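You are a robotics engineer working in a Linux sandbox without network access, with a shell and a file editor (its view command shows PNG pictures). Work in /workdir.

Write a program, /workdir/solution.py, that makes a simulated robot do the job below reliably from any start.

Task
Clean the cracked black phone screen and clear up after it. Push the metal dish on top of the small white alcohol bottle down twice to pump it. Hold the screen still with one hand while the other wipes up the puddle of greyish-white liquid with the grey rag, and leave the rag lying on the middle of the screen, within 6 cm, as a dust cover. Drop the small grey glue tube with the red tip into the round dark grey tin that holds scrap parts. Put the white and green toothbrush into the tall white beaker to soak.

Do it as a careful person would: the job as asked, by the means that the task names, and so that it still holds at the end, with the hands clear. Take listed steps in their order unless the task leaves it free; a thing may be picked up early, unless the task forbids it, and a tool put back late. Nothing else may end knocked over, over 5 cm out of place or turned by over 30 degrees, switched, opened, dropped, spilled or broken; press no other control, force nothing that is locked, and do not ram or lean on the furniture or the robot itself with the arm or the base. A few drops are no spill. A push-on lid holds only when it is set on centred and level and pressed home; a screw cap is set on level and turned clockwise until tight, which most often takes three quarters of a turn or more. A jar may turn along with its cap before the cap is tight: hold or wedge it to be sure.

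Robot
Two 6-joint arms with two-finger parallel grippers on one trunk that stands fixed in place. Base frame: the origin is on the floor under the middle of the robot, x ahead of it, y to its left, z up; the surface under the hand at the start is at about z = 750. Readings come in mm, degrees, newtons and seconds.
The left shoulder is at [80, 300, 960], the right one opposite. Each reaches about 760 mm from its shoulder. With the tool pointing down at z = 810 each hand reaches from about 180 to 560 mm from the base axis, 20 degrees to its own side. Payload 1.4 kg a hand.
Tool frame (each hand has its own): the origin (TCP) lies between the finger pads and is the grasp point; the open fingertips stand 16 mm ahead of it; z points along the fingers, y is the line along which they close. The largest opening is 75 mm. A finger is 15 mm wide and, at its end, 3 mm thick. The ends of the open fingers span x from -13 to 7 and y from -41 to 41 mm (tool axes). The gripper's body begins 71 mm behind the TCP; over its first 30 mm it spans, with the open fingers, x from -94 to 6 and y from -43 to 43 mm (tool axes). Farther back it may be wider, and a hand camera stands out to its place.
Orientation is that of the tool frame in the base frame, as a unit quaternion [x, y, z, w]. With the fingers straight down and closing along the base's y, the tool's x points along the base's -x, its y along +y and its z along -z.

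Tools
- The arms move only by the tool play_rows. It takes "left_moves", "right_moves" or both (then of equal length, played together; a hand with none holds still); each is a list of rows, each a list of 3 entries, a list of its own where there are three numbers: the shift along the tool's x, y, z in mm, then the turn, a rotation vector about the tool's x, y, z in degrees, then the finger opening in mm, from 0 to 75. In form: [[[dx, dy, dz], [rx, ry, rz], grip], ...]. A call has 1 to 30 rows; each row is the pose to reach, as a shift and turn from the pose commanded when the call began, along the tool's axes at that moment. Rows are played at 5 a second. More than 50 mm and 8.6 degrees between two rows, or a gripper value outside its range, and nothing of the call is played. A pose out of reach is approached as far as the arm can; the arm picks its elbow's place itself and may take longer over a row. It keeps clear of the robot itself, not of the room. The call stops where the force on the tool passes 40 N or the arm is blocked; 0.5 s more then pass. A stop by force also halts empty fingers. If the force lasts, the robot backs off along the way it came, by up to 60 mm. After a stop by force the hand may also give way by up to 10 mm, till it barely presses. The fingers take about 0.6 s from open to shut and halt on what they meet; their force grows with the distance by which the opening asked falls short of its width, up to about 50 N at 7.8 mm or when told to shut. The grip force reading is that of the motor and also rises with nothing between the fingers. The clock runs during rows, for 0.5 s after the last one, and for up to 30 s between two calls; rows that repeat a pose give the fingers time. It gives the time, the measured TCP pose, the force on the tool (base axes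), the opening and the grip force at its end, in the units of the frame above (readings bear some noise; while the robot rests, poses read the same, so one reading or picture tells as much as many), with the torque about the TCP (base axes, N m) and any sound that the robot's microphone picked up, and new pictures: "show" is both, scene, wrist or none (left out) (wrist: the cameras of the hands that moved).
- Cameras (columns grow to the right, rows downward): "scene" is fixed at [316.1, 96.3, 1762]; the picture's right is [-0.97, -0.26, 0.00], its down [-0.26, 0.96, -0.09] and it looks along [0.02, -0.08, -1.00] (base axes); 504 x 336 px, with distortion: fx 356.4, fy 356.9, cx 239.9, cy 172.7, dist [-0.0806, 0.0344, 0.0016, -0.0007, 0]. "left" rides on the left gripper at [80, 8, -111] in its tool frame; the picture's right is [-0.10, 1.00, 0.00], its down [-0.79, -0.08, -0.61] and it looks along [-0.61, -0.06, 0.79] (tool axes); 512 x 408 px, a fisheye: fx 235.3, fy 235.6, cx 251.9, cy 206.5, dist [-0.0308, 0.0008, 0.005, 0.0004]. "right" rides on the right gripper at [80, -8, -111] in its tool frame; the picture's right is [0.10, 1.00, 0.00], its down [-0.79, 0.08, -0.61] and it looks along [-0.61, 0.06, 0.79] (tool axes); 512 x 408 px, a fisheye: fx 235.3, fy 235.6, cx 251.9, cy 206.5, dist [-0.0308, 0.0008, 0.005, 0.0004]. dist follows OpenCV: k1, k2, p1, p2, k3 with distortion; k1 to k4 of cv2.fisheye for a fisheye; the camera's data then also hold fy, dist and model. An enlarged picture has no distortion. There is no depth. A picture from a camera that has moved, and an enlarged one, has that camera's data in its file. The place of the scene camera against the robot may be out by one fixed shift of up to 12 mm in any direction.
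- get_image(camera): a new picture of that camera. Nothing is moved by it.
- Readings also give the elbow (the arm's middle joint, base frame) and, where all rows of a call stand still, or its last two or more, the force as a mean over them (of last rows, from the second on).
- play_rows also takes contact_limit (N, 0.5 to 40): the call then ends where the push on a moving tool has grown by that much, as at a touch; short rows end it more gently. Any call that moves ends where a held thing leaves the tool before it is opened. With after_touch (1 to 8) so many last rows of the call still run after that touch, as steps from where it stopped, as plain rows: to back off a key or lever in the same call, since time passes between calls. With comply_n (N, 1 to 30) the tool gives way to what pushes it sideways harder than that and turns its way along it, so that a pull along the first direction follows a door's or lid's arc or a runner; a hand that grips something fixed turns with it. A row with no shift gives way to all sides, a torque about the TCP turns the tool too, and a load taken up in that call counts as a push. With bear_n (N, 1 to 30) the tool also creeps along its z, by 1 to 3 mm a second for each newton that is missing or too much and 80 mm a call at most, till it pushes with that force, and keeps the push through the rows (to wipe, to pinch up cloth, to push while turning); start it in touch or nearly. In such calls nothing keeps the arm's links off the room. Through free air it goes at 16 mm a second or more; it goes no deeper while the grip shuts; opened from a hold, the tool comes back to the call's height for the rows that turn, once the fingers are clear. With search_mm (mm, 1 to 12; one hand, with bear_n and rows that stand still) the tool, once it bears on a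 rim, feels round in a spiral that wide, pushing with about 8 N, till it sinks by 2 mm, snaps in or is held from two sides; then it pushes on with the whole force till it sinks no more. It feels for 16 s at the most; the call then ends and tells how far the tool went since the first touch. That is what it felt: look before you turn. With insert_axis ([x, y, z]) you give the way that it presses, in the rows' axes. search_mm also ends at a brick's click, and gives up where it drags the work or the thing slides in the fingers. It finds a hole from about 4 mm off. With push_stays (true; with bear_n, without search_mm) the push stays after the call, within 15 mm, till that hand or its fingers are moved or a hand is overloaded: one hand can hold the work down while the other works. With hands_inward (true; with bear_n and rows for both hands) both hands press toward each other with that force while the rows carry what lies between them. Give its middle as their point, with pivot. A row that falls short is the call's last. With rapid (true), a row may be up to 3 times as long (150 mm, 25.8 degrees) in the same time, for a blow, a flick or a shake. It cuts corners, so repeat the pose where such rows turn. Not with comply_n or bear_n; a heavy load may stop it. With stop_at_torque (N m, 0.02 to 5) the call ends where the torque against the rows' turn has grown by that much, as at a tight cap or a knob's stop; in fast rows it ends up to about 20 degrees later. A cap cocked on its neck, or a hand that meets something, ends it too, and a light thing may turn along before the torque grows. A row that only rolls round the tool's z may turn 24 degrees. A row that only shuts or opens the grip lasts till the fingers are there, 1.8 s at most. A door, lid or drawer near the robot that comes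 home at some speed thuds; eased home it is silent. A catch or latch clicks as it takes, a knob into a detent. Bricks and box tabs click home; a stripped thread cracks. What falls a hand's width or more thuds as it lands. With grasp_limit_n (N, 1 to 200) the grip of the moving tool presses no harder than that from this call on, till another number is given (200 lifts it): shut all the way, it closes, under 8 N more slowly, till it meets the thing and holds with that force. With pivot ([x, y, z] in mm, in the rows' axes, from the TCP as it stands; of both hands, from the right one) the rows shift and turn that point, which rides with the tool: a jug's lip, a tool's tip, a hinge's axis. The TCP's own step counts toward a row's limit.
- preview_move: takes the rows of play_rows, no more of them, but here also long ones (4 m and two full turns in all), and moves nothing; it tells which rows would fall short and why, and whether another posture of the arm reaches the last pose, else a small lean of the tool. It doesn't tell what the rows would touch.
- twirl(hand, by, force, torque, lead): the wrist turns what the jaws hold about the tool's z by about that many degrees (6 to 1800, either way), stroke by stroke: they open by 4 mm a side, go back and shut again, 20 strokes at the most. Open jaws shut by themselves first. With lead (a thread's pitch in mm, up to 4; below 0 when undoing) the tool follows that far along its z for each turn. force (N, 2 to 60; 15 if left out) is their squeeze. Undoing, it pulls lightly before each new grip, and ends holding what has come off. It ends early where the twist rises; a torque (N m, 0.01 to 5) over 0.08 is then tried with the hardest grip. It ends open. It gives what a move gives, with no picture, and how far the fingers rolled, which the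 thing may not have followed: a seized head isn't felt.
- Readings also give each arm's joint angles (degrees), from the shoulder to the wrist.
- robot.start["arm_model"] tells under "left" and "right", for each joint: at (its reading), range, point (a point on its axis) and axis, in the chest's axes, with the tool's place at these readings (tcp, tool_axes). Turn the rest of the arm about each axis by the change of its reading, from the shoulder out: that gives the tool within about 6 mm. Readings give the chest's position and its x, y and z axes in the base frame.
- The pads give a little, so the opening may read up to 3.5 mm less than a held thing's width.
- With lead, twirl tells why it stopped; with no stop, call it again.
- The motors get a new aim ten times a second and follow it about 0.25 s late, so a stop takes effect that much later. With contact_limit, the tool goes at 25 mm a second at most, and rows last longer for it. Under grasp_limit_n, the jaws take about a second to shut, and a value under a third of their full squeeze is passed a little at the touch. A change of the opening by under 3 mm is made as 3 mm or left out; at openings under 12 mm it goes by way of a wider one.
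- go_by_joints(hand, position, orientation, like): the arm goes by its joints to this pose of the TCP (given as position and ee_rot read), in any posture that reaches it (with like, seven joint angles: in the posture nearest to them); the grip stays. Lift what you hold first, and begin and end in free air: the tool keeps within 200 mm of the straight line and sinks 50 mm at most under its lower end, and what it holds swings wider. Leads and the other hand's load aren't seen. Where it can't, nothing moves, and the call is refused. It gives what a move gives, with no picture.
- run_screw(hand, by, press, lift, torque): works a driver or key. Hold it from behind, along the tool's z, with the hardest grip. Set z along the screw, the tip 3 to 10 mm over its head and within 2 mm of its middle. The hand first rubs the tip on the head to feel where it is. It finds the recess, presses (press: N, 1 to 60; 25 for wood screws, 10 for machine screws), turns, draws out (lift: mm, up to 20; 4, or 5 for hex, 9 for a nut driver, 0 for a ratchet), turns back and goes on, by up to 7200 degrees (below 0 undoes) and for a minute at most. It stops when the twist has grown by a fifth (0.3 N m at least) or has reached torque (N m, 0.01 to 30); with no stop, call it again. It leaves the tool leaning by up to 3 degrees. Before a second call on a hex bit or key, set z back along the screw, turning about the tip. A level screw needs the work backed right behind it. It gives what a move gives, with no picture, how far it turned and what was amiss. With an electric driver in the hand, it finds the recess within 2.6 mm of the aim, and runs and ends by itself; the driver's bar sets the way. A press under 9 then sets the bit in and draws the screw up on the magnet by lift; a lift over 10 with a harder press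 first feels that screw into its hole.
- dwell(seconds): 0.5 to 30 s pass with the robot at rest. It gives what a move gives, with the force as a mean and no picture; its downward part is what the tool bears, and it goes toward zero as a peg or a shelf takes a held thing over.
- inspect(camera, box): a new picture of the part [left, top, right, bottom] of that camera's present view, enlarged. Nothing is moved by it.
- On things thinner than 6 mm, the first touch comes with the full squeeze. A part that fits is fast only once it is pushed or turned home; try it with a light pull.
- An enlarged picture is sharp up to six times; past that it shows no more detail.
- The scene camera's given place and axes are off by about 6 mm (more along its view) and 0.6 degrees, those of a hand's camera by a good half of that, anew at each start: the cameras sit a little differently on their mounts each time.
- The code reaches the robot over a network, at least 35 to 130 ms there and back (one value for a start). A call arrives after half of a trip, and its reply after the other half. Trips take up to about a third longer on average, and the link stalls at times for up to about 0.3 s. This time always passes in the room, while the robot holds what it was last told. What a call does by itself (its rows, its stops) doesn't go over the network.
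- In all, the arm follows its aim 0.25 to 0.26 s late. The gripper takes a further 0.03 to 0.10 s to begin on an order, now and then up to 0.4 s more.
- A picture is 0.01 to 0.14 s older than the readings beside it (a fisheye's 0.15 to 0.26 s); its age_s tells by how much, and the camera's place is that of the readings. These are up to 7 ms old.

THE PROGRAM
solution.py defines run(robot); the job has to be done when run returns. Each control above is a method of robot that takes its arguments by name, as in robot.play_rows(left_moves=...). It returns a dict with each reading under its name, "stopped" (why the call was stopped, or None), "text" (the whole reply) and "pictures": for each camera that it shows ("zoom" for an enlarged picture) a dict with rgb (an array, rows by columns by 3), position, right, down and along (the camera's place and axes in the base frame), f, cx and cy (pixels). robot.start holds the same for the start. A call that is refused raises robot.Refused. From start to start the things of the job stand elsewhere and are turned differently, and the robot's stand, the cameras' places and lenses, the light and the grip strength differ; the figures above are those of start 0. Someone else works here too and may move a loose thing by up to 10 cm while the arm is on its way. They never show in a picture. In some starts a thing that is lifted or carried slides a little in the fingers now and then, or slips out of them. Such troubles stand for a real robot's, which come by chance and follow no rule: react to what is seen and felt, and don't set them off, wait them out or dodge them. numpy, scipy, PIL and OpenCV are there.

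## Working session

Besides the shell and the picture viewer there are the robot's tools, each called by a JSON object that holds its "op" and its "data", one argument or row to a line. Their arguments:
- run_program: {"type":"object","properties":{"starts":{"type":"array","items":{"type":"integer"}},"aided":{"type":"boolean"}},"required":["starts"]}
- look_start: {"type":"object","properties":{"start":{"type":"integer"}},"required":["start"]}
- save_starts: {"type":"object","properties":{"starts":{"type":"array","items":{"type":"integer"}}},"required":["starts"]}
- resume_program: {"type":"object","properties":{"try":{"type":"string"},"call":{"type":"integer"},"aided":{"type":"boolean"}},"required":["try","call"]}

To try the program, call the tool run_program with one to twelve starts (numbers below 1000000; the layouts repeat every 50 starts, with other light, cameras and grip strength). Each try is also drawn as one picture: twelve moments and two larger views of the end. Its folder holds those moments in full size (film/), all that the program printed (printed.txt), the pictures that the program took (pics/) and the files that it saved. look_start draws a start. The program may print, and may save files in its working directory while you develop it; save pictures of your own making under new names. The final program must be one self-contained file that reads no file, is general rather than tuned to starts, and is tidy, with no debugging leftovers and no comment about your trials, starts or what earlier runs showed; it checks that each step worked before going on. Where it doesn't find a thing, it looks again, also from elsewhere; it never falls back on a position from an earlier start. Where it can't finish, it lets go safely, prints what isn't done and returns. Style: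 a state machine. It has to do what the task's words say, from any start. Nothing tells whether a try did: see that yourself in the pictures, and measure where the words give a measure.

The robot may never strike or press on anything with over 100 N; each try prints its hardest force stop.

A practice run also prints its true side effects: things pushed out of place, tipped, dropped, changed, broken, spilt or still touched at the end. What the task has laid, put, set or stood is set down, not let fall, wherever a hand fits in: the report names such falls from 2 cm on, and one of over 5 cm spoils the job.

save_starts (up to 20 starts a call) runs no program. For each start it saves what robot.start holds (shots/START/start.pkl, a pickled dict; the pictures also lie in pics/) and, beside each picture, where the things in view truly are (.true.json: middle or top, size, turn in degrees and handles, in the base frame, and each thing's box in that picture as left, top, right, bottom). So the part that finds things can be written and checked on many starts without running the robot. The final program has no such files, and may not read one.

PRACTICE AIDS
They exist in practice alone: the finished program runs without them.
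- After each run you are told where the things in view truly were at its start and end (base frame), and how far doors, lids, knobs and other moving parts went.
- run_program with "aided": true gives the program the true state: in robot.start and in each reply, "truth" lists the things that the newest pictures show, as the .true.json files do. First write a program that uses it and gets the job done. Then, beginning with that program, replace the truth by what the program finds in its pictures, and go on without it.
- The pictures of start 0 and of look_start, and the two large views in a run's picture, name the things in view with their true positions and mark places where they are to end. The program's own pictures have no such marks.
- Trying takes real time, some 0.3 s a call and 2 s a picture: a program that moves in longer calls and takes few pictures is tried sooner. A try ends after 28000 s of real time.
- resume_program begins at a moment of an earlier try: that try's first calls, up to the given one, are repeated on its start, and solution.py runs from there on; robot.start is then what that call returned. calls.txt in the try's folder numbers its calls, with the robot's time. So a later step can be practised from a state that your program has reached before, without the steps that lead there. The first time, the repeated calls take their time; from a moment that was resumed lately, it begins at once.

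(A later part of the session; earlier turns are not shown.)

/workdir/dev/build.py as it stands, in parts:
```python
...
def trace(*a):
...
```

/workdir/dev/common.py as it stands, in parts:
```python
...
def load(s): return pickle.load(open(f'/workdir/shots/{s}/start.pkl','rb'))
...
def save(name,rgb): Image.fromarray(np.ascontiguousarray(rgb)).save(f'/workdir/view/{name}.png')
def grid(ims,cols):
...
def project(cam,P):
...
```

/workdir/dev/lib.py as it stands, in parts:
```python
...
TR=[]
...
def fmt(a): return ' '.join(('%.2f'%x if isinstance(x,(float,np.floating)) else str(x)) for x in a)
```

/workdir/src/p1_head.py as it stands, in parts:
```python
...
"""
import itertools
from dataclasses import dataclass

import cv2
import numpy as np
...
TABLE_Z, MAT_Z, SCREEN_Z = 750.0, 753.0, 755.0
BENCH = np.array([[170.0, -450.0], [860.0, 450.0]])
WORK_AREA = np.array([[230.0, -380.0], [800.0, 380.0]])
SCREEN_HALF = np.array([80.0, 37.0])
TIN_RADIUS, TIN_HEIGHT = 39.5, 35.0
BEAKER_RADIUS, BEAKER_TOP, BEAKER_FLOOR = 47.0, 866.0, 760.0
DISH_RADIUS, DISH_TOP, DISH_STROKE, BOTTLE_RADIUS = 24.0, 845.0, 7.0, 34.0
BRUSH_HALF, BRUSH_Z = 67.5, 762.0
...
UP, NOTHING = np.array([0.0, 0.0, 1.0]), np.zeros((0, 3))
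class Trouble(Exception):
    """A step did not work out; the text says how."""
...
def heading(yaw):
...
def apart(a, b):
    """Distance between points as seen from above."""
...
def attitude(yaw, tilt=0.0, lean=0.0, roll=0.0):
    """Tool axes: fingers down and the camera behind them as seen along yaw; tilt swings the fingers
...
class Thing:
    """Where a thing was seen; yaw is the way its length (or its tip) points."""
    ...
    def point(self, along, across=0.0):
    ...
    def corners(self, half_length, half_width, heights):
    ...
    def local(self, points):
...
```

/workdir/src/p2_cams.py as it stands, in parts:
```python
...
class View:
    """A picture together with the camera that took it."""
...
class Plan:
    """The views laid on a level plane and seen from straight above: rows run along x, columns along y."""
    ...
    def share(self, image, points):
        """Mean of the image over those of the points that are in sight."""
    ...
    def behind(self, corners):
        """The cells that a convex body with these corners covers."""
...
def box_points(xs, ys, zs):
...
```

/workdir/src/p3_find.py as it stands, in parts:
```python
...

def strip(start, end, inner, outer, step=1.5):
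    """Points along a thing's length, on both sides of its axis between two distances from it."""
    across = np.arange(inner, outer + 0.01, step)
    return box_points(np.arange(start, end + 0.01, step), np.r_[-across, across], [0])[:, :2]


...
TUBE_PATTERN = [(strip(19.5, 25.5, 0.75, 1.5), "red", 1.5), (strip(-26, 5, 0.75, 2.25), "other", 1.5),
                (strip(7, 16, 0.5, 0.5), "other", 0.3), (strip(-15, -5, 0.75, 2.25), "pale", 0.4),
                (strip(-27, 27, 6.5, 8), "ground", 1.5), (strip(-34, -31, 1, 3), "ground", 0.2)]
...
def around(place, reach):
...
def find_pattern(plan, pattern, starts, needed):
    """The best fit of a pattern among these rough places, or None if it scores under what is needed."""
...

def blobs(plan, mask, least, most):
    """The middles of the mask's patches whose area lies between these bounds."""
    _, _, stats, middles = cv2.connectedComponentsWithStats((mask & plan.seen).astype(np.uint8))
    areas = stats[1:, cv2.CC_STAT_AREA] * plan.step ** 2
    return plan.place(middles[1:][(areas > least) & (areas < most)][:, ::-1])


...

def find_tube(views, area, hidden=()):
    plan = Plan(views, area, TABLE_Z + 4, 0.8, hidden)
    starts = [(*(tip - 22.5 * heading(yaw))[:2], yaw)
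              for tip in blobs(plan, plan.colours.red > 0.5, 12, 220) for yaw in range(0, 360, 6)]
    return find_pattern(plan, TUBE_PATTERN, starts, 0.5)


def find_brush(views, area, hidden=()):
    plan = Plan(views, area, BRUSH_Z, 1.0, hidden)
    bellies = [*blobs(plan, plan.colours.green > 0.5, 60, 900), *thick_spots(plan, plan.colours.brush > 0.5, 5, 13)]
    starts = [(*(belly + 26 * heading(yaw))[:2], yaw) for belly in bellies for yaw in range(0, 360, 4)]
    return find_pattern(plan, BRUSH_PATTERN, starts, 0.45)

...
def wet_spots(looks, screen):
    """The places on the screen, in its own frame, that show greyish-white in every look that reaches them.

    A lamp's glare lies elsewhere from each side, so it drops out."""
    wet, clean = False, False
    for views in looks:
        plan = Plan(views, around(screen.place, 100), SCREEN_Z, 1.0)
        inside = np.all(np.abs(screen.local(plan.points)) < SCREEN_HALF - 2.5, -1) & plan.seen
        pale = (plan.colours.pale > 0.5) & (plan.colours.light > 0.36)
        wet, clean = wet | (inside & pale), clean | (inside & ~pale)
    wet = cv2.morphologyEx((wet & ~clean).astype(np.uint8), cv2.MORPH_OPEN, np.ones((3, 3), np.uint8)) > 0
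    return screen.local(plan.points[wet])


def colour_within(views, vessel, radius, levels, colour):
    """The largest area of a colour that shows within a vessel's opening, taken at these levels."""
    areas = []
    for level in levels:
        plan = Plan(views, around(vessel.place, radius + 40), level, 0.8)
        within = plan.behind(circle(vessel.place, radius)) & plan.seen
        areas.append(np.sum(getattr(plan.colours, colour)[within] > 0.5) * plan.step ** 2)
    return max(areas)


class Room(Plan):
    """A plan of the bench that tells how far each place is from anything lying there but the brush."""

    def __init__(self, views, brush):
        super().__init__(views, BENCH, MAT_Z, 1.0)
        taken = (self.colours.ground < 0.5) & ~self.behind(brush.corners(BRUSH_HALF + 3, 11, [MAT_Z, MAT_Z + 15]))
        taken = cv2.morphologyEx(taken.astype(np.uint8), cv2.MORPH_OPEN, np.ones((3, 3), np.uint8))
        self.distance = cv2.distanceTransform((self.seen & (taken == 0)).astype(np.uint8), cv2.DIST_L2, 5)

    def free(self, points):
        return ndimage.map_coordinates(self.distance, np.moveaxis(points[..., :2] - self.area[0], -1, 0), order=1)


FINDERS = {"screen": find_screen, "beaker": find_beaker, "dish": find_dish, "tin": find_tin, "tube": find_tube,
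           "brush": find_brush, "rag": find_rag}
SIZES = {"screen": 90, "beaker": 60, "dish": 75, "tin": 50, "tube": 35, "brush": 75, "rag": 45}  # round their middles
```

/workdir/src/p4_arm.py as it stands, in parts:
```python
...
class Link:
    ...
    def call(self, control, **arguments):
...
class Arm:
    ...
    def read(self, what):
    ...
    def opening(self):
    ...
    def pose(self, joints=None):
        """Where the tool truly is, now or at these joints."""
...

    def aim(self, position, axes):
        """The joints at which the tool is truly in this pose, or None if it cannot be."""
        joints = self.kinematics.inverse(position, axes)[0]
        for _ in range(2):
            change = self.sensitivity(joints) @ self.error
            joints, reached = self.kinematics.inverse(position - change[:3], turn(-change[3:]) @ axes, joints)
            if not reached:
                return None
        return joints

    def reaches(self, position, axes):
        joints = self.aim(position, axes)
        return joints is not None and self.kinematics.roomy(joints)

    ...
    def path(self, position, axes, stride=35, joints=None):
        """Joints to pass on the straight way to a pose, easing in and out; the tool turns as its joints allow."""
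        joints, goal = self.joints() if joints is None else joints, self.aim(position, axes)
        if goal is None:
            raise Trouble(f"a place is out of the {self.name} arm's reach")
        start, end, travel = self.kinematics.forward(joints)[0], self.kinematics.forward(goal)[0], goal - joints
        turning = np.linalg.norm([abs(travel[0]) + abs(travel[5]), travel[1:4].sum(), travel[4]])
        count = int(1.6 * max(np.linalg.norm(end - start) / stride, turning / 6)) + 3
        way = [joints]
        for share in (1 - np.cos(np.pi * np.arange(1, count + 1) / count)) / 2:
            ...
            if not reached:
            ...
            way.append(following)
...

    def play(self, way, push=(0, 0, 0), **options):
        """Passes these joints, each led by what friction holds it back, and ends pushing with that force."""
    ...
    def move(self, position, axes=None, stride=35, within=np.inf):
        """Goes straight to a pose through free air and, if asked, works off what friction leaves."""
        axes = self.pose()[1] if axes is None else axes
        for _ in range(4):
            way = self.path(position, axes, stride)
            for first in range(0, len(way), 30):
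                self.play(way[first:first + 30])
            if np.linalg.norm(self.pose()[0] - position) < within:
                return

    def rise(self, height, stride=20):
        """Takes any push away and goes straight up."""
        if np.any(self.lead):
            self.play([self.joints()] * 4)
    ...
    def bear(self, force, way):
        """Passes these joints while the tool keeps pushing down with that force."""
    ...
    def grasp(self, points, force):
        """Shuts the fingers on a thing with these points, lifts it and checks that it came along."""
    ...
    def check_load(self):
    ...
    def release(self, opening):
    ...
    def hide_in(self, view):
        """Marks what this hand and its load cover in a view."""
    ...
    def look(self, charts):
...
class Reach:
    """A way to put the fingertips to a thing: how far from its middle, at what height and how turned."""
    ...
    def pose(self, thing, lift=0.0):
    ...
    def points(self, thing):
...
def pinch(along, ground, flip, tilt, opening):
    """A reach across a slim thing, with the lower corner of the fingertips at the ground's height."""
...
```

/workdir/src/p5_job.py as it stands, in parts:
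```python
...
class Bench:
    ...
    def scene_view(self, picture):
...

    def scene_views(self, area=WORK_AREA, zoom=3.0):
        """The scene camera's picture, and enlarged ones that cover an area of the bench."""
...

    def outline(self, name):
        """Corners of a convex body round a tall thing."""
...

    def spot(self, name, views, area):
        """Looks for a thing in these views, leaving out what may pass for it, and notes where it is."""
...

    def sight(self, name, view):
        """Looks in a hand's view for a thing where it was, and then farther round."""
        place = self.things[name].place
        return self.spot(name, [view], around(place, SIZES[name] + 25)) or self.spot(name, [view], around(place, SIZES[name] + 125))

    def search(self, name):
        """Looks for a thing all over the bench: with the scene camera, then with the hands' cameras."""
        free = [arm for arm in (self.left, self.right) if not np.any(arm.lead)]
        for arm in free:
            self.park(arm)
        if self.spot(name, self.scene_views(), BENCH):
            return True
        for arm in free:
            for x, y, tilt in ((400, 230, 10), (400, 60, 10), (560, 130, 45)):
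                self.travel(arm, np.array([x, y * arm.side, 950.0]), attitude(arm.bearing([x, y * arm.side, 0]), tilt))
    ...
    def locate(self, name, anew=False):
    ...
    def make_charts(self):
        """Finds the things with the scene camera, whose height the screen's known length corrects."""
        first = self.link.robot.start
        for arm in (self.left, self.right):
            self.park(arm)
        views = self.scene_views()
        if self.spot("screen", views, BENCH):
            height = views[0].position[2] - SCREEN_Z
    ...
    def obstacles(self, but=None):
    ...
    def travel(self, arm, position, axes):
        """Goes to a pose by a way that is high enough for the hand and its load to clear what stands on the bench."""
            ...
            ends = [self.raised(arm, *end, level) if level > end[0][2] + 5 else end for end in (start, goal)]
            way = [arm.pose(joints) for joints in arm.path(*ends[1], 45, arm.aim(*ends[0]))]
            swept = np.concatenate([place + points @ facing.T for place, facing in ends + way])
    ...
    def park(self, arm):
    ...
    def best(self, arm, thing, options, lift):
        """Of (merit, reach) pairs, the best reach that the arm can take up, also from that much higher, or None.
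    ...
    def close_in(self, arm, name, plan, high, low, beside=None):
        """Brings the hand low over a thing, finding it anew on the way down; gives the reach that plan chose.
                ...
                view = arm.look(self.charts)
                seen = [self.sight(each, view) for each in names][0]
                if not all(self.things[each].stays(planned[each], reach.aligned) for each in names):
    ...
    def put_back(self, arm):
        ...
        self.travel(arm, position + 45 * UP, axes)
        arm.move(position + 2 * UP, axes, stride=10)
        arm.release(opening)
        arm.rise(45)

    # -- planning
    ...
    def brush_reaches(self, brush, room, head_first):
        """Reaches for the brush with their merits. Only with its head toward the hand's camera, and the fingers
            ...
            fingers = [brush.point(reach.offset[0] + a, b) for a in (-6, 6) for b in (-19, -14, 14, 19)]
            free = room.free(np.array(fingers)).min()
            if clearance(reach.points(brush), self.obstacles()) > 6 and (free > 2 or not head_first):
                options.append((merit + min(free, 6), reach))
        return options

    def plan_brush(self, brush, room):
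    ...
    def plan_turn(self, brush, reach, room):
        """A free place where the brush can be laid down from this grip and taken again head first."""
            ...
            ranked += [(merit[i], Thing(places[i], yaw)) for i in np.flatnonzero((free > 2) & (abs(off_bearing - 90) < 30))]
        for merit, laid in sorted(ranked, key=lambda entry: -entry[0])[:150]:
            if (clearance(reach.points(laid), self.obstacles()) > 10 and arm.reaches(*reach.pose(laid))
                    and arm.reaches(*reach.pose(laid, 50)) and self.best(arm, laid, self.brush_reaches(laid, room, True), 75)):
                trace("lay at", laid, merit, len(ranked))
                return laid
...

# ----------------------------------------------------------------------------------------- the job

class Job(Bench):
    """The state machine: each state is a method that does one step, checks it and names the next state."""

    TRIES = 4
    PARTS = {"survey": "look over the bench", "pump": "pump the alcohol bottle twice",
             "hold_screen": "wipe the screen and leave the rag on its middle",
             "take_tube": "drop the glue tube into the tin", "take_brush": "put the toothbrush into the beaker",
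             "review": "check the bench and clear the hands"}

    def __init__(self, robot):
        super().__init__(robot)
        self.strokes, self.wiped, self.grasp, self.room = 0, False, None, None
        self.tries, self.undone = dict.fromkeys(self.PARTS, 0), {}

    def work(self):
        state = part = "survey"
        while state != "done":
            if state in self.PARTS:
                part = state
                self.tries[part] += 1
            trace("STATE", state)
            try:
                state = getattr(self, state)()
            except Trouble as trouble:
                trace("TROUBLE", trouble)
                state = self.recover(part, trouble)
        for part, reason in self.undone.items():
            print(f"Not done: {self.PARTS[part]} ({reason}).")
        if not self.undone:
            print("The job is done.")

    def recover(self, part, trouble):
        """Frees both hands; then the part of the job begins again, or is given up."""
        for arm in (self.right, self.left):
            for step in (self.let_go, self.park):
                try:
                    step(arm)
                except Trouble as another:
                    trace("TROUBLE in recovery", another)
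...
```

View /workdir/runs/012_start3/film.png

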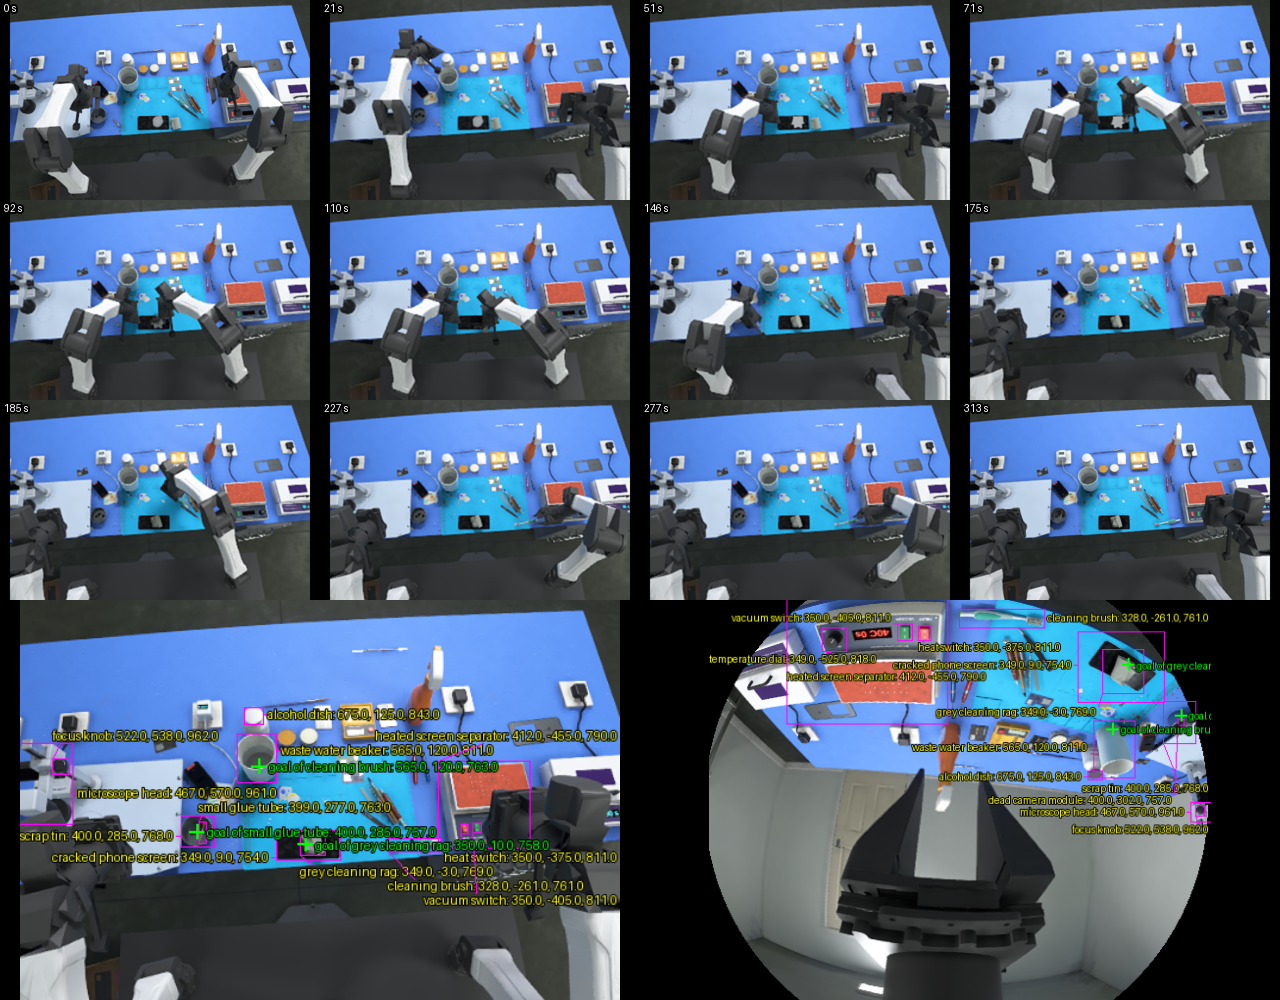

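```bash
cd /workdir; cp -r src src_011 2>/dev/null; python3 - <<'E'
import re
def sub(f,a,b,n=1):
    s=open(f).read(); assert s.count(a)>=1,(f,a[:50]); assert n!=1 or s.count(a)==1,(f,a[:50],s.count(a)); open(f,'w').write(s.replace(a,b))
f='src/p3_find.py'
s=open(f).read()
a=s.index('class Room'); b=s.index('FINDERS =')
s=s[:a]+'''class Room(Plan):
    """A plan of the bench that tells where there is room round the brush. Whatever is wide is taken to be tall."""

    def __init__(self, views, brush, screen):
        super().__init__(views, BENCH, MAT_Z, 1.0)
        taken = (self.colours.ground < 0.5) & ~self.behind(brush.corners(BRUSH_HALF + 3, 11, [MAT_Z, MAT_Z + 15]))
        taken = opened(taken, 3) | ~self.seen
        on_table = self.points[..., 0] > np.percentile(self.points[..., 0][~taken], 0.5) + 10
        flat = screen is not None and self.behind(screen.corners(*SCREEN_HALF + 20, [SCREEN_Z]))
        self.to_anything, self.to_bulk = (cv2.distanceTransform(np.uint8(~mask), cv2.DIST_L2, 5)
                                          for mask in (taken, opened(taken & on_table & ~np.bool_(flat), 45)))

    def distance(self, image, points):
        return ndimage.map_coordinates(image, np.moveaxis(points[..., :2] - self.area[0], -1, 0), order=1)

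    def free(self, points):
        """How far these places are from anything that lies on the bench."""
        return self.distance(self.to_anything, points)

    def clearance(self, points):
        """The least gap between the low ones of these points and anything tall."""
        return self.distance(self.to_bulk, points[points[:, 2] < TABLE_Z + 110]).min()


'''+s[b:]
s=s.replace('''def blobs(plan, mask''','''def opened(mask, width):
    """The mask without what is narrower than this many cells."""
    return cv2.morphologyEx(np.uint8(mask), cv2.MORPH_OPEN, np.ones((width, width), np.uint8)) > 0


def blobs(plan, mask''')
s=s.replace('''    wet = cv2.morphologyEx((wet & ~clean).astype(np.uint8), cv2.MORPH_OPEN, np.ones((3, 3), np.uint8)) > 0
    return screen.local(plan.points[wet])''','''    return screen.local(plan.points[opened(wet & ~clean, 3)])''')
a=s.index('def colour_within'); b=s.index('class Room')
s=s[:a]+'''def colour_within(views, vessel, radius, colour):
    """The area of a colour that shows within a vessel's rim."""
    plan = Plan(views, around(vessel.place, radius + 10), vessel.place[2], 0.8)
    within = (apart(plan.points, vessel.place) < radius - 2) & plan.seen
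    area = np.sum(getattr(plan.colours, colour)[within] > 0.5) * plan.step ** 2
    trace("within", colour, area)
    return area


'''+s[b:]
s=s.replace('''        flat = screen is not None and self.behind(screen.corners(*SCREEN_HALF + 20, [SCREEN_Z]))
        self.to_anything, self.to_bulk = (cv2.distanceTransform(np.uint8(~mask), cv2.DIST_L2, 5)
                                          for mask in (taken, opened(taken & on_table & ~np.bool_(flat), 45)))
''','''        bulk = taken & on_table
        if screen:
            bulk &= ~self.behind(screen.corners(*SCREEN_HALF + 20, [SCREEN_Z]))
        self.to_anything, self.to_bulk = (cv2.distanceTransform(np.uint8(~mask), cv2.DIST_L2, 5)
                                          for mask in (taken, opened(bulk, 45)))
''')
open(f,'w').write(s)

f='src/p4_arm.py'
sub(f,'''    def aim(self, position, axes):
        """The joints at''','''    def solve(self, position, axes):
        """The joints at''')
sub(f,'''    def reaches(self, position, axes):
        joints = self.aim(position, axes)''','''    def aim(self, position, axes):
        joints = self.solve(position, axes)
        if joints is None:
            raise Trouble(f"a place is out of the {self.name} arm's reach")
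        return joints

    def reaches(self, position, axes):
        joints = self.solve(position, axes)''')
sub(f,'''        if goal is None:
            raise Trouble(f"a place is out of the {self.name} arm's reach")
        start, end''','''        start, end''')
sub(f,'''        """Goes straight to a pose through free air and, if asked, works off what friction leaves."""
        axes = self.pose()[1] if axes is None else axes
        for _ in range(4):
            way = self.path(position, axes, stride)
            for first in range(0, len(way), 30):
                self.play(way[first:first + 30])
            if np.linalg.norm(self.pose()[0] - position) < within:
                return
''','''        """Goes straight to a pose through free air and, if asked, works off what friction leaves."""
        axes, misses = self.pose()[1] if axes is None else axes, [np.inf]
        while len(misses) < 5:
            way = self.path(position, axes, stride)
            for first in range(0, len(way), 30):
                self.play(way[first:first + 30])
            misses.append(np.linalg.norm(self.pose()[0] - position))
            if misses[-1] < within:
                return
            if misses[-1] > max(0.75 * misses[-2], within + 5):
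                raise Trouble(f"something holds the {self.name} hand back")
''')

f='src/p5_job.py'
sub(f,"45, arm.aim(*ends[0]))]","45, arm.solve(*ends[0]))]")
sub(f,'''        arm.move(position + 2 * UP, axes, stride=10)
        arm.release(opening)
        arm.rise(45)
''','''        with suppress(Trouble):
            arm.move(position + 2 * UP, axes, stride=10)
        arm.release(opening)
        arm.rise(45)
''')
sub(f,'''            free = room.free(np.array(fingers)).min()
            if clearance(reach.points(brush), self.obstacles()) > 6 and (free > 2 or not head_first):
                options.append((merit + min(free, 6), reach))
''','''            free, gap = room.free(np.array(fingers)).min(), room.clearance(reach.points(brush))
            if clearance(reach.points(brush), self.obstacles()) > 6 and (free > 2 and gap > 15 or not head_first):
                options.append((merit + min(free, 6) + min(gap, 15), reach))
''')
sub(f,'''        for merit, laid in sorted(ranked, key=lambda entry: -entry[0])[:150]:
            if (clearance(reach.points(laid), self.obstacles()) > 10 and arm.reaches(*reach.pose(laid))
                    and arm.reaches(*reach.pose(laid, 50)) and self.best(arm, laid, self.brush_reaches(laid, room, True), 75)):
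''','''        again = pinch(-34, MAT_Z, 180, -20, 36)
        roomy = (laid for _, laid in sorted(ranked, key=lambda entry: -entry[0])
                 if min(room.clearance(each.points(laid)) for each in (reach, again)) > 25)
        for laid in itertools.islice(roomy, 150):
            if (clearance(reach.points(laid), self.obstacles()) > 10 and arm.reaches(*reach.pose(laid))
                    and arm.reaches(*reach.pose(laid, 50)) and self.best(arm, laid, self.brush_reaches(laid, room, True), 75)):
''')
sub(f,'trace("lay at", laid, merit, len(ranked))','trace("lay at", laid, len(ranked))')
s=open(f).read()
a=s.index('# ----------------------------------------------------------------------------------------- the job')
s=s[:a]+'''# ----------------------------------------------------------------------------------------- the job

class Job(Bench):
    """The state machine: each state is a method that does one step, checks it and names the next state.

    The job falls into parts, listed by their first states. After trouble the hands are freed and the part
    begins again."""

    TRIES = 4
    PARTS = {"survey": "look over the bench", "pump": "pump the alcohol bottle twice",
             "take_rag": "wipe the screen and leave the rag on its middle",
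             "take_tube": "drop the glue tube into the tin", "take_brush": "put the toothbrush into the beaker",
             "review": "clear the hands and check the bench"}

    def __init__(self, robot):
        super().__init__(robot)
        self.part, self.trouble, self.tries = None, None, Counter()
        self.done, self.undone = set(), {}
        self.strokes, self.wiping_rounds, self.wiped = 0, 0, False
        self.room, self.brush_reach, self.brush_turns = None, None, 0

    def work(self):
        state = "choose"
        while state != "end":
            trace("STATE", state)
            try:
                state = getattr(self, state)()
            except Exception as trouble:
                trace("TROUBLE", trouble if isinstance(trouble, Trouble) else traceback.format_exc())
                state, self.trouble = "recover", trouble
        for part, reason in self.undone.items():
            print(f"Not done: {self.PARTS[part]} ({reason}).")
        if not self.undone:
            print("The job is done.")

    def choose(self):
        """Begins the first part that is neither done nor given up."""
        for part in self.PARTS:
            if part not in self.done and part not in self.undone:
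                if self.tries[part] < self.TRIES and "survey" not in self.undone:
                    self.part = part
                    self.tries[part] += 1
                    return part
                self.undone[part] = self.trouble
        return "end"

    def tick_off(self):
        self.done.add(self.part)
        return "choose"

    def recover(self):
        for arm, step in itertools.product((self.right, self.left), (self.let_go, self.park)):
            with suppress(Exception):
                step(arm)
        lost = {"pump": "dish", "take_rag": "rag", "take_tube": "tube", "take_brush": "brush"}.get(self.part)
        self.things.pop(lost, None)
        return "choose"

    def let_go(self, arm):
        """Lifts a hand off the work and sets down what it still holds."""
        if arm.opening() < 1.5:
            arm.load = NOTHING
        if arm.tips()[2] < BEAKER_TOP + 30:
            with suppress(Trouble):
                arm.rise(45)
        if len(arm.load):
            self.put_back(arm)

    def survey(self):
        self.make_charts()
        self.locate("beaker")
        return "tick_off"

    # -- the pump

    def pump(self):
        arm = self.left
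        reach = self.close_in(arm, "dish", self.plan_pump, 75, 38, beside="beaker")
        dish = self.things["dish"]
        while self.strokes < 2:
            arm.move(*reach.pose(dish, DISH_STROKE + 8), stride=12)
            for force in (6, 9):
                arm.play(arm.path(*reach.pose(dish), 5), push=-force * UP)
                depth = DISH_TOP - arm.tips()[2]
                if depth > DISH_STROKE + 0.5:
                    break
            trace("depth", depth, apart(arm.tips(), dish.place))
            if not 2 < depth < DISH_STROKE + 13 or apart(arm.tips(), dish.place) > DISH_RADIUS:
                raise Trouble("the fingers did not press the dish home")
            self.strokes += 1
            arm.rise(45)
        return "tick_off"

    # -- the screen

    def take_rag(self):
        arm = self.right
        self.locate("screen")
        reach = self.close_in(arm, "rag", self.plan_rag, 75, 38)
        arm.move(*reach.pose(self.things.pop("rag")), stride=10, within=4)
        position, axes = arm.pose()
        arm.grasp(position + box_points([-32, 32], [-22, 22], [-8, 24]) @ axes.T, 200)
        self.travel(arm, *self.over_screen(-125, 0, 60))
        return "hold_screen"

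    def hold_screen(self):
        arm = self.left
        reach = self.close_in(arm, "screen", self.plan_hold, 70, 25)
        screen = self.things["screen"]
        arm.move(*reach.pose(screen, 5), stride=8)
        arm.play(arm.path(*reach.pose(screen), 2), push=-8 * UP)
        arm.look(self.charts)
        self.check_hold()
        return "lay_rag" if self.wiped else "wipe"

    def check_hold(self):
        tips = self.left.tips()
        on_it = np.all(np.abs(self.things["screen"].local(tips)) < SCREEN_HALF - 4) and abs(tips[2] - SCREEN_Z) < 7
        if not on_it or self.left.read("wrist_force")[2] < 3:
            raise Trouble("the left hand does not hold the screen down")

    def over_screen(self, along, across, height):
        """The wiping hand's pose with its fingertips over a place on the screen, leaning away from the other hand."""
        return Reach(np.array([along, across, 0]), SCREEN_Z + height, attitude(-90, 0, 12), 0, True).pose(self.things["screen"])

    def scrub(self, first, last, across):
        """Rubs twice to and fro along one lane of the screen."""
        arm = self.right
        self.check_hold()
        arm.move(*self.over_screen(first, across, 28))
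        arm.move(*self.over_screen(first, across, 8), stride=10)
        arm.bear(2, [arm.joints()] * 4)
        height = arm.tips()[2] - SCREEN_Z
        shares = (1 - np.cos(np.pi * np.arange(1, 29) / 7)) / 2
        arm.bear(2, [arm.aim(*self.over_screen(first + (last - first) * share, across, height)) for share in shares])
        arm.rise(32)
        arm.check_load()

    def wet_left(self):
        """What both hands' cameras still show wet, with the rag drawn aside."""
        self.right.move(*self.over_screen(-110, 0, 60))
        views = [arm.look(self.charts) for arm in (self.left, self.right)]
        self.right.hide_in(views[0])
        self.left.hide_in(views[1])
        wet = wet_spots([[view] for view in views], self.things["screen"])
        return wet[wet[:, 0] < 35]

    def wipe(self):
        """Scrubs in lanes wherever liquid shows, round after round till none is left."""
        wet = self.puddle if len(self.puddle) else np.array([[-50.0, -30.0], [5.0, 30.0]])
        (first, near), (last, far) = wet.min(0) - [8, 0], wet.max(0) + [12, 0]
        near, far = np.clip([near, far], -23, 23)
        for across in np.linspace(near, far, int((far - near) / 17) + 2):
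            self.scrub(np.clip(first, -66, -20), np.clip(last, -30, 14), across)
        self.puddle = self.wet_left()
        trace("wet left", len(self.puddle))
        self.wiping_rounds += 1
        if len(self.puddle) >= 12:
            if self.wiping_rounds < self.TRIES:
                return "wipe"
            self.undone[self.part] = "some liquid still shows on the screen"
        self.wiped, self.puddle = True, self.puddle[:0]
        return "lay_rag"

    def lay_rag(self):
        arm = self.right
        arm.move(*self.over_screen(2, 0, 35))
        arm.move(*self.over_screen(2, 0, 7), stride=10)
        arm.release(45)
        arm.rise(70)
        view = arm.look(self.charts)
        self.park(arm)
        self.left.rise(55)
        if not self.rag_on_screen([view]) and not self.rag_on_screen(self.clear_views()):
            raise Trouble("the rag does not lie on the middle of the screen")
        return "tick_off"

    def rag_on_screen(self, views):
        middle = self.things["screen"].place
        rag = self.spot("rag", views, around(middle, 110))
        return rag is not None and apart(rag.place, middle) < 42

    # -- the tube

    def take_tube(self):
        arm = self.left
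        self.locate("tin")
        if self.tries[self.part] > 1 and self.tube_in_tin(self.clear_views()):
            return "tick_off"
        reach = self.close_in(arm, "tube", self.plan_tube, 75, 30, beside="tin")
        tube = self.things["tube"]
        arm.move(*reach.pose(tube, 12), stride=10, within=2.5)
        arm.move(*reach.pose(tube, -2), stride=6)
        arm.grasp(tube.corners(28, 4, [TABLE_Z, TABLE_Z + 7.5]), 15)
        return "drop_tube"

    def drop_tube(self):
        arm = self.left
        reach = self.close_in(arm, "tin", self.plan_tin, 75, 32)
        tin = self.things["tin"]
        arm.move(*reach.pose(tin, 24), stride=10, within=3)
        arm.move(*reach.pose(tin), stride=8)
        arm.check_load()
        arm.release(reach.opening)
        arm.rise(75)
        if not self.tube_in_tin([arm.look(self.charts)]) and not self.tube_in_tin(self.clear_views()):
            raise Trouble("the tube does not show in the tin")
        return "tick_off"

    def tube_in_tin(self, views):
        tin = self.sight("tin", views) or self.things["tin"]
        return colour_within(views, tin, TIN_RADIUS, "red") > 8

    # -- the brush

    def take_brush(self):
        views = self.clear_views()
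        if self.brush_in_beaker(views):
            return "tick_off"
        self.spot("brush", views, BENCH)
        self.room = Room(views, self.locate("brush"), self.things.get("screen"))
        self.brush_turns = 0
        return "grip_brush"

    def grip_brush(self):
        arm = self.right
        self.brush_reach = reach = self.close_in(arm, "brush", lambda brush: self.plan_brush(brush, self.room), 75, 30)
        brush = self.things["brush"]
        arm.move(*reach.pose(brush, 16), stride=10, within=2)
        arm.move(*reach.pose(brush), stride=6)
        arm.grasp(brush.corners(BRUSH_HALF, 8, [MAT_Z + 1, MAT_Z + 13]), 30)
        head_first = arm.load[4:, 0].mean() > 80
        return "soak_brush" if head_first else "turn_brush"

    def turn_brush(self):
        """Lays the brush down again so that it can be taken head first."""
        arm, reach = self.right, self.brush_reach
        self.brush_turns += 1
        if self.brush_turns > 2:
            raise Trouble("the brush cannot be taken head first")
        laid = self.plan_turn(self.things["brush"], reach, self.room)
        self.travel(arm, *reach.pose(laid, 45))
        arm.look(self.charts)
        arm.move(*reach.pose(laid, 15), stride=10, within=3)
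        arm.move(*reach.pose(laid), stride=6)
        arm.check_load()
        arm.release(reach.opening)
        arm.rise(45)
        self.things["brush"] = laid
        return "grip_brush"

    def soak_brush(self):
        arm = self.right
        reach = self.close_in(arm, "beaker", self.plan_soak, 135, 125)
        beaker = self.things["beaker"]
        arm.move(*reach.pose(beaker, 60), stride=12, within=6)
        arm.move(*reach.pose(beaker, 15), stride=10)
        arm.move(*reach.pose(beaker), stride=6)
        arm.check_load()
        arm.release(reach.opening)
        position, axes = arm.pose()
        arm.move(position - 30 * axes[:, 2] + 30 * UP, stride=12)
        if not self.brush_in_beaker(self.clear_views()):
            raise Trouble("the brush does not show in the beaker")
        return "tick_off"

    def brush_in_beaker(self, views):
        beaker = self.sight("beaker", views) or self.things["beaker"]
        return colour_within(views, beaker, BEAKER_RADIUS, "green") > 40

    # -- the end

    def review(self):
        """With the hands clear, looks whether all that was done still holds; what does not is done again."""
        views = self.clear_views()
        results = {"take_rag": self.rag_on_screen, "take_tube": self.tube_in_tin, "take_brush": self.brush_in_beaker}
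        spoilt = {part for part in self.done & set(results)
                  if not results[part](views) and self.spot(part.removeprefix("take_"), views, BENCH)}
        if spoilt:
            self.done -= spoilt
            raise Trouble("a thing has not stayed where it was put")
        return "tick_off"


def run(robot):
    Job(robot).work()
'''
s=s.replace('''    def sight(self, name, view):
        """Looks in a hand's view for a thing where it was, and then farther round."""
        place = self.things[name].place
        return self.spot(name, [view], around(place, SIZES[name] + 25)) or self.spot(name, [view], around(place, SIZES[name] + 125))
''','''    def sight(self, name, views):
        """Looks for a thing where it was, and then farther round."""
        place = self.things[name].place
        return (self.spot(name, views, around(place, SIZES[name] + 25))
                or self.spot(name, views, around(place, SIZES[name] + 125)))
''')
s=s.replace("self.sight(each, view) for","self.sight(each, [view]) for")
s=s.replace('''        free = [arm for arm in (self.left, self.right) if not np.any(arm.lead)]
        for arm in free:
            self.park(arm)
        if self.spot(name, self.scene_views(), BENCH):
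            return True
        for arm in free:
''','''        if self.spot(name, self.clear_views(), BENCH):
            return True
        for arm in (self.left, self.right):
''')
a=s.index('    def scene_views'); b=s.index('    def outline')
s=s[:a]+'''    def clear_views(self):
        """With the hands out of its way, the scene camera's picture and enlarged ones that cover the work area."""
        for arm in (self.left, self.right):
            self.park(arm)
        whole = self.scene_view(self.link.call("get_image", camera="scene")["pictures"]["scene"])
        size = np.array(whole.rgb.shape[1::-1])
        tile = np.round(size / 3)
        pixels = whole.project(box_points(np.arange(*WORK_AREA[:, 0], 15), np.arange(*WORK_AREA[:, 1], 15), [TABLE_Z]))
        low, high = np.maximum(pixels.min(0) - 4, 0), np.minimum(pixels.max(0) + 4, size)
        counts = np.maximum(np.ceil((high - low - 8) / (tile - 8)), 1).astype(int)
        views = [whole]
        for corner in itertools.product(*map(np.linspace, low, high - tile, counts)):
            corner = np.clip(np.round(corner), 0, size - tile)
            if np.all((pixels > corner + 6) & (pixels < corner + tile - 6), 1).sum() > 12:
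                box = [int(value) for value in (*corner, *(corner + tile))]
                views.append(self.scene_view(self.link.call("inspect", camera="scene", box=box)["pictures"]["zoom"]))
        return views

'''+s[b:]
s=s.replace('''        first = self.link.robot.start
        for arm in (self.left, self.right):
            self.park(arm)
        views = self.scene_views()
''','''        first, views = self.link.robot.start, self.clear_views()
''')
open(f,'w').write(s)
sub('src/p1_head.py','''import itertools
from dataclasses''','''import itertools
from collections import Counter
from contextlib import suppress
from dataclasses''')
E
python3 --version; cd dev; python3 build.py dev; cat lib.py common.py | head -60
```

```text
Python 3.13.15
from common import *
import glob
TR=[]
def trace(*a): TR.append(a)
for f in sorted(glob.glob('/workdir/src/p*.py')): exec(compile(open(f).read(),f,'exec'))
np.set_printoptions(suppress=True,linewidth=220,precision=1)
def fmt(a): return ' '.join(('%.2f'%x if isinstance(x,(float,np.floating)) else str(x)) for x in a)
import pickle, json, numpy as np, cv2, glob, os
from PIL import Image
def load(s): return pickle.load(open(f'/workdir/shots/{s}/start.pkl','rb'))
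def truth(s):
    out={}
    for c in ['scene','left','right']:
        for t in json.load(open(f'/workdir/shots/{s}/pics/000_{c}.true.json'))['things']:
            out.setdefault(t['name'],t)
    return out
def save(name,rgb): Image.fromarray(np.ascontiguousarray(rgb)).save(f'/workdir/view/{name}.png')
def grid(ims,cols):
    h=max(i.shape[0] for i in ims); w=max(i.shape[1] for i in ims)
    rows=(len(ims)+cols-1)//cols
    o=np.zeros((rows*h,cols*w,3),np.uint8)
    for k,i in enumerate(ims):
        o[k//cols*h:k//cols*h+i.shape[0],k%cols*w:k%cols*w+i.shape[1]]=i
    return o
def project(cam,P):
    P=np.asarray(P,float); d=P-np.asarray(cam['position'],float)
    x=d@np.asarray(cam['right']); y=d@np.asarray(cam['down']); z=d@np.asarray(cam['along'])
    m=cam.get('model'); k=cam.get('dist')
    if m=='fisheye':
        r=np.hypot(x,y)+1e-9; th=np.arctan2(r,z); t2=th*th
        td=th*(1+t2*(k[0]+t2*(k[1]+t2*(k[2]+t2*k[3]))))
        u=x/r*td; v=y/r*td
    else:
        u=x/z; v=y/z
        if m=='radial':
            r2=u*u+v*v; g=1+r2*(k[0]+r2*(k[1]+r2*k[4]))
            u,v=u*g+2*k[2]*u*v+k[3]*(r2+2*u*u), v*g+k[2]*(r2+2*v*v)+2*k[3]*u*v
    return np.stack([cam['cx']+cam['f']*u,cam['cy']+cam.get('fy',cam['f'])*v],-1)
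def ortho(cam,x0,x1,y0,y1,z,res):
    xs=np.arange(x1,x0,-res); ys=np.arange(y1,y0,-res)
    X,Y=np.meshgrid(xs,ys,indexing='ij')
    uv=project(cam,np.stack([X,Y,np.full_like(X,z)],-1)).astype(np.float32)
    return cv2.remap(cam['rgb'],uv[...,0],uv[...,1],cv2.INTER_CUBIC)
def scatter(x,y,c=None,xr=None,yr=None,size=(260,220),title=''):
    w,h=size; im=np.full((h,w,3),255,np.uint8); x=np.asarray(x,float); y=np.asarray(y,float)
    xr=xr or (x.min(),x.max()); yr=yr or (y.min(),y.max())
    X=lambda v:int(8+(v-xr[0])/(xr[1]-xr[0]+1e-9)*(w-16)); Y=lambda v:int(h-8-(v-yr[0])/(yr[1]-yr[0]+1e-9)*(h-16))
    st=10**np.floor(np.log10((yr[1]-yr[0])/2))
    for v in np.arange(np.ceil(yr[0]/st)*st,yr[1]+1e-6,st): cv2.line(im,(0,Y(v)),(w,Y(v)),(150,150,150) if abs(v)<1e-6 else (225,225,225))
    cv2.line(im,(X(0),0),(X(0),h),(150,150,150))
    pal=[(0,0,255),(255,0,0),(0,160,0),(200,0,200),(0,0,0),(255,140,0)]
    for i in range(len(x)): cv2.circle(im,(X(x[i]),Y(y[i])),2,pal[int(c[i])%6 if c is not None else 0],-1)
    cv2.putText(im,title+' y%.1f..%.1f'%tuple(yr),(3,12),0,.4,(0,0,0),1); cv2.rectangle(im,(0,0),(w-1,h-1),(0,0,0))
    return im
```

```bash
cd /workdir; python3 - <<'E'
f='src/p5_job.py'
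s=open(f).read()
s=s.replace('''        self.check_hold()
        return "lay_rag" if''','''        self.check_hold()
        self.travel(self.right, *self.over_screen(-110, 0, 60))
        return "lay_rag" if''')
open(f,'w').write(s)
E
cd dev; python3 build.py dev; cat > c1.py <<'E'
from lib import *
ims=[]
for run,br,sc in (('012_start3',(458,-124),(347,13)),('012_start9',(508,-224),(397,-87))):
    L=pickle.load(open(f'/workdir/runs/{run}/log.pkl','rb'))
    idx=[i for i,l in enumerate(L) if l[0]=='get_image' and l[1]['camera']=='scene']
    print(idx)
    i=idx[2]; views=[View(L[i][2]['pictures']['scene'])]
    while L[i+1][0]=='inspect': i+=1; views.append(View(L[i][2]['pictures']['zoom']))
    TR.clear()
    brush=find_brush(views,BENCH); print(brush, 'tube:',find_tube(views,BENCH),[fmt(t) for t in TR])
    room=Room(views,brush,Thing(np.array([*sc,755.]),87))
    im=room.rgb.copy(); im[room.to_bulk==0]=im[room.to_bulk==0]//2+np.array([127,0,0],np.uint8)
    ims.append(cv2.resize(im[::-1,::-1],None,fx=.6,fy=.6,interpolation=cv2.INTER_AREA))
save('g1',grid(ims,2))
E
python3 c1.py
```

```text
[3, 85, 87, 121, 137, 153]
Thing(place=array([ 462.9, -128.9,  762. ]), yaw=np.float64(46.37141011935193), size=(0.0, 0.0)) tube: Thing(place=array([765.2, -43.8, 754. ]), yaw=np.float64(272.3392005344317), size=(0.0, 0.0)) ['pattern 0.97 1.00', 'pattern 0.69 1.00']
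[3, 90, 92, 143]
Thing(place=array([ 499.5, -231.9,  762. ]), yaw=np.float64(45.136762548188614), size=(0.0, 0.0)) tube: Thing(place=array([ 802.5, -151.6,  754. ]), yaw=np.float64(272.5801327931565), size=(0.0, 0.0)) ['pattern 0.99 1.00', 'pattern 0.76 1.00']
```

View /workdir/view/g1.png

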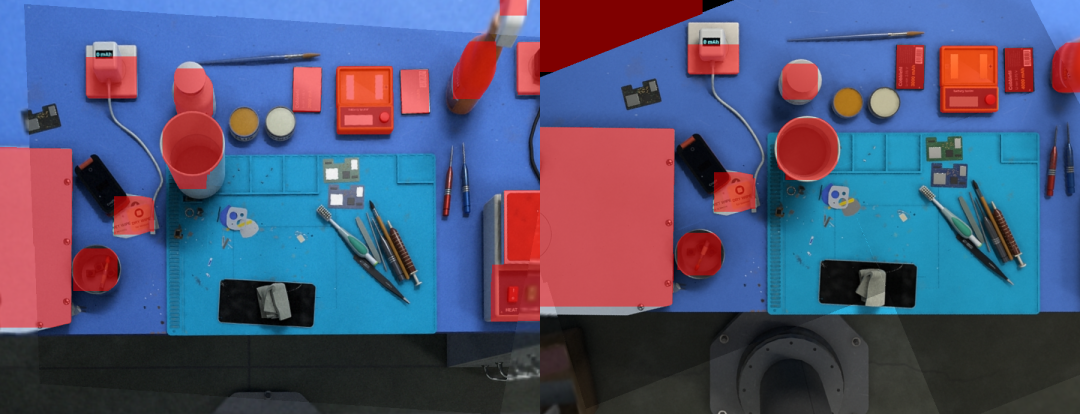

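```bash
cd /workdir; python3 - <<'E'
def sub(f,a,b):
    s=open(f).read(); assert s.count(a)==1,(f,a[:50],s.count(a)); open(f,'w').write(s.replace(a,b))
f='src/p5_job.py'
sub(f,"for each in (reach, again)) > 25)","for each in (reach, again)) > 55)")
sub(f,"(free > 2 and gap > 15 or not head_first)","(free > 2 and gap > 40 or not head_first)")
sub(f,"merit + min(free, 6) + min(gap, 15), reach","merit + min(free, 6) + 0.3 * min(gap, 40), reach")
f='src/p3_find.py'
sub(f,'''def find_tube(views, area, hidden=()):
    plan = Plan(views, area, TABLE_Z + 4, 0.8, hidden)
    starts = [(*(tip - 22.5 * heading(yaw))[:2], yaw)
              for tip in blobs(plan, plan.colours.red > 0.5, 12, 220) for yaw in range(0, 360, 6)]
    return find_pattern(plan, TUBE_PATTERN, starts, 0.5)
''','''def find_tube(views, area, hidden=()):
    """The glue tube. A longer stick with a reddish tip, such as a paintbrush, does not count."""
    plan = Plan(views, area, TABLE_Z + 4, 0.8, hidden)
    starts = [(*(tip - 22.5 * heading(yaw))[:2], yaw)
              for tip in blobs(plan, plan.colours.red > 0.5, 12, 220) for yaw in range(0, 360, 6)]
    tube = find_pattern(plan, TUBE_PATTERN, starts, 0.5)
    if tube is None:
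        return None
    core, sides = ([tube.point(*place) for place in strip(-56, -32, *across)] for across in ((1, 1), (8, 10)))
    trace("pattern beyond", plan.share(plan.colours.other, core), plan.share(plan.colours.ground, sides))
    return None if plan.share(plan.colours.other, core) + plan.share(plan.colours.ground, sides) > 1.5 else tube
''')
E
cd dev; cat > c2.py <<'E'
from lib import *
def sviews(L,i):
    views=[View(L[i][2]['pictures']['scene'])]
    while i+1<len(L) and L[i+1][0]=='inspect': i+=1; views.append(View(L[i][2]['pictures']['zoom']))
    return views
for run in sorted(glob.glob('/workdir/runs/01[12]_*')):
    L=pickle.load(open(f'{run}/log.pkl','rb'))
    idx=[i for i,l in enumerate(L) if l[0]=='get_image' and l[1]['camera']=='scene']
    for i in (idx[0],idx[2]):
        TR.clear(); t=find_tube(sviews(L,i),BENCH); print(run[-11:],i,t and t.place,[fmt(t)[8:] for t in TR])
E
python3 c2.py; grep -h -B1 "spot tube" ../runs/012*/trace.txt | grep pattern | tr '\n' ';'
```

```text
/011_start0 3 [363.  106.1 754. ] ['0.91 1.00', 'beyond 0.00 1.00']
/011_start0 91 [ 776.8 -148.4  754. ] ['0.64 1.00', 'beyond 0.50 1.00']
/012_start1 3 [411.7 219.7 754. ] ['0.92 1.00', 'beyond 0.08 0.97']
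/012_start1 88 [760.5 -41.1 754. ] ['0.77 1.00', 'beyond 0.45 1.00']
012_start10 3 [317.7 124.  754. ] ['0.93 1.00', 'beyond 0.01 1.00']
012_start10 97 None ['0.74 1.00', 'beyond 0.52 1.00']
012_start12 3 [362.1 262.2 754. ] ['0.72 1.00', 'beyond 1.00 0.00']
012_start12 94 [806.4 -84.2 754. ] ['0.66 1.00', 'beyond 0.07 1.00']
/012_start2 3 [329.4 265.6 754. ] ['0.90 1.00', 'beyond 0.00 1.00']
/012_start2 91 [ 525.9 -289.1  754. ] ['0.73 1.00', 'beyond 0.00 1.00']
/012_start3 3 [361.2 193.6 754. ] ['0.90 1.00', 'beyond 0.00 1.00']
/012_start3 87 [765.2 -43.8 754. ] ['0.69 1.00', 'beyond 0.28 1.00']
/012_start9 3 [394.2 105.9 754. ] ['0.94 1.00', 'beyond 0.00 1.00']
/012_start9 92 None ['0.76 1.00', 'beyond 0.56 1.00']
  8 pattern 0.91 1.00; 69 pattern 0.90 1.00; 71 pattern 0.86 1.00; 16 pattern 0.93 1.00; 78 pattern 0.97 1.00; 80 pattern 0.97 1.00; 13 pattern 0.71 1.00; 75 pattern 0.88 1.00; 77 pattern 0.88 1.00; 10 pattern 0.90 1.00; 72 pattern 0.90 1.00; 74 pattern 0.91 1.00;  8 pattern 0.90 1.00; 69 pattern 0.84 1.00; 71 pattern 0.90 1.00; 10 pattern 0.93 1.00; 74 pattern 0.90 1.00; 76 pattern 0.91 1.00;
```

```bash
cd /workdir/dev; cat > c3.py <<'E'
from lib import *
exec(open('c2.py').read().split('for run')[0])
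ims=[]
for run in sorted(glob.glob('/workdir/runs/01[12]_*')):
    L=pickle.load(open(f'{run}/log.pkl','rb'))
    idx=[i for i,l in enumerate(L) if l[0]=='get_image' and l[1]['camera']=='scene']
    for i in (idx[0],idx[2]):
        v=sviews(L,i); plan=Plan(v,BENCH,754,0.8)
        starts = [(*(tip - 22.5 * heading(yaw))[:2], yaw) for tip in blobs(plan, plan.colours.red > 0.5, 12, 220) for yaw in range(0, 360, 6)]
        t=find_pattern(plan,TUBE_PATTERN,starts,.5)
        g=np.array([[t.point(a,b) for a in np.arange(-60,45,.5)] for b in np.arange(-15,15,.5)])
        ims.append(np.stack([plan.read(plan.rgb[...,c],g) for c in range(3)],-1).astype(np.uint8))
        P=lambda *a:[t.point(*p) for p in strip(*a)]
        hsv=lambda p:cv2.cvtColor(np.float32([[[plan.share(plan.rgb[...,c],p)/255 for c in range(3)]]]),cv2.COLOR_RGB2HSV)[0,0]*[1,100,100]
        print(run[-7:],i,'tip',hsv(P(19.5,25.5,.75,1.5)),'body',hsv(P(-26,5,.75,2.25)),[round(plan.share(getattr(plan.colours,n),[t.point(*q) for q in p]),2) for p,n,w in TUBE_PATTERN])
save('g1',grid(ims,4))
E
python3 c3.py | sed 's/np.float64//g'
```

```text
_start0 3 tip [ 9.  63.3 50.6] body [183.8   5.5  34.7] [(1.0), (0.94), (1.0), (1.0), (1.0), (1.0)]
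_start0 91 tip [32.1 54.6 43.6] body [216.9  18.   52.8] [(0.7), (0.87), (1.0), (0.93), (1.0), (0.67)]
_start1 3 tip [ 7.3 62.5 61.2] body [215.1   2.4  43.5] [(1.0), (0.95), (1.0), (1.0), (1.0), (1.0)]
_start1 88 tip [29.5 54.2 51.2] body [224.5  15.2  55.4] [(0.89), (0.91), (1.0), (0.98), (1.0), (0.52)]
start10 3 tip [10.3 63.7 87.1] body [66.9  3.7 55.1] [(0.99), (0.99), (1.0), (1.0), (1.0), (0.77)]
start10 97 tip [30.4 54.6 59.2] body [220.2  12.   64. ] [(0.83), (0.95), (1.0), (0.99), (1.0), (0.53)]
start12 3 tip [ 9.3 55.1 53.8] body [188.5   4.5  54.2] [(0.89), (0.98), (1.0), (1.0), (0.89), (0.0)]
start12 94 tip [31.8 54.  61.6] body [217.6  19.6  64.6] [(0.72), (0.89), (1.0), (0.9), (1.0), (0.91)]
_start2 3 tip [ 5.5 57.  61.1] body [213.1   7.5  46.3] [(0.99), (0.96), (1.0), (1.0), (1.0), (1.0)]
_start2 91 tip [359.1  49.1  68.2] body [ 0.2 67.2 64.4] [(0.9), (1.0), (1.0), (0.0), (0.98), (0.98)]
_start3 3 tip [ 7.  56.4 60.6] body [207.6   7.6  45.6] [(0.99), (0.97), (1.0), (1.0), (1.0), (1.0)]
_start3 87 tip [30.8 53.5 42.5] body [221.   22.7  55.6] [(0.78), (0.85), (1.0), (0.98), (1.0), (0.72)]
_start9 3 tip [ 8.5 65.2 56.2] body [70.   1.7 36.3] [(1.0), (0.99), (1.0), (1.0), (0.99), (1.0)]
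_start9 92 tip [30.4 58.5 53.5] body [224.4  12.7  56.1] [(0.83), (0.92), (1.0), (0.99), (1.0), (0.61)]
```

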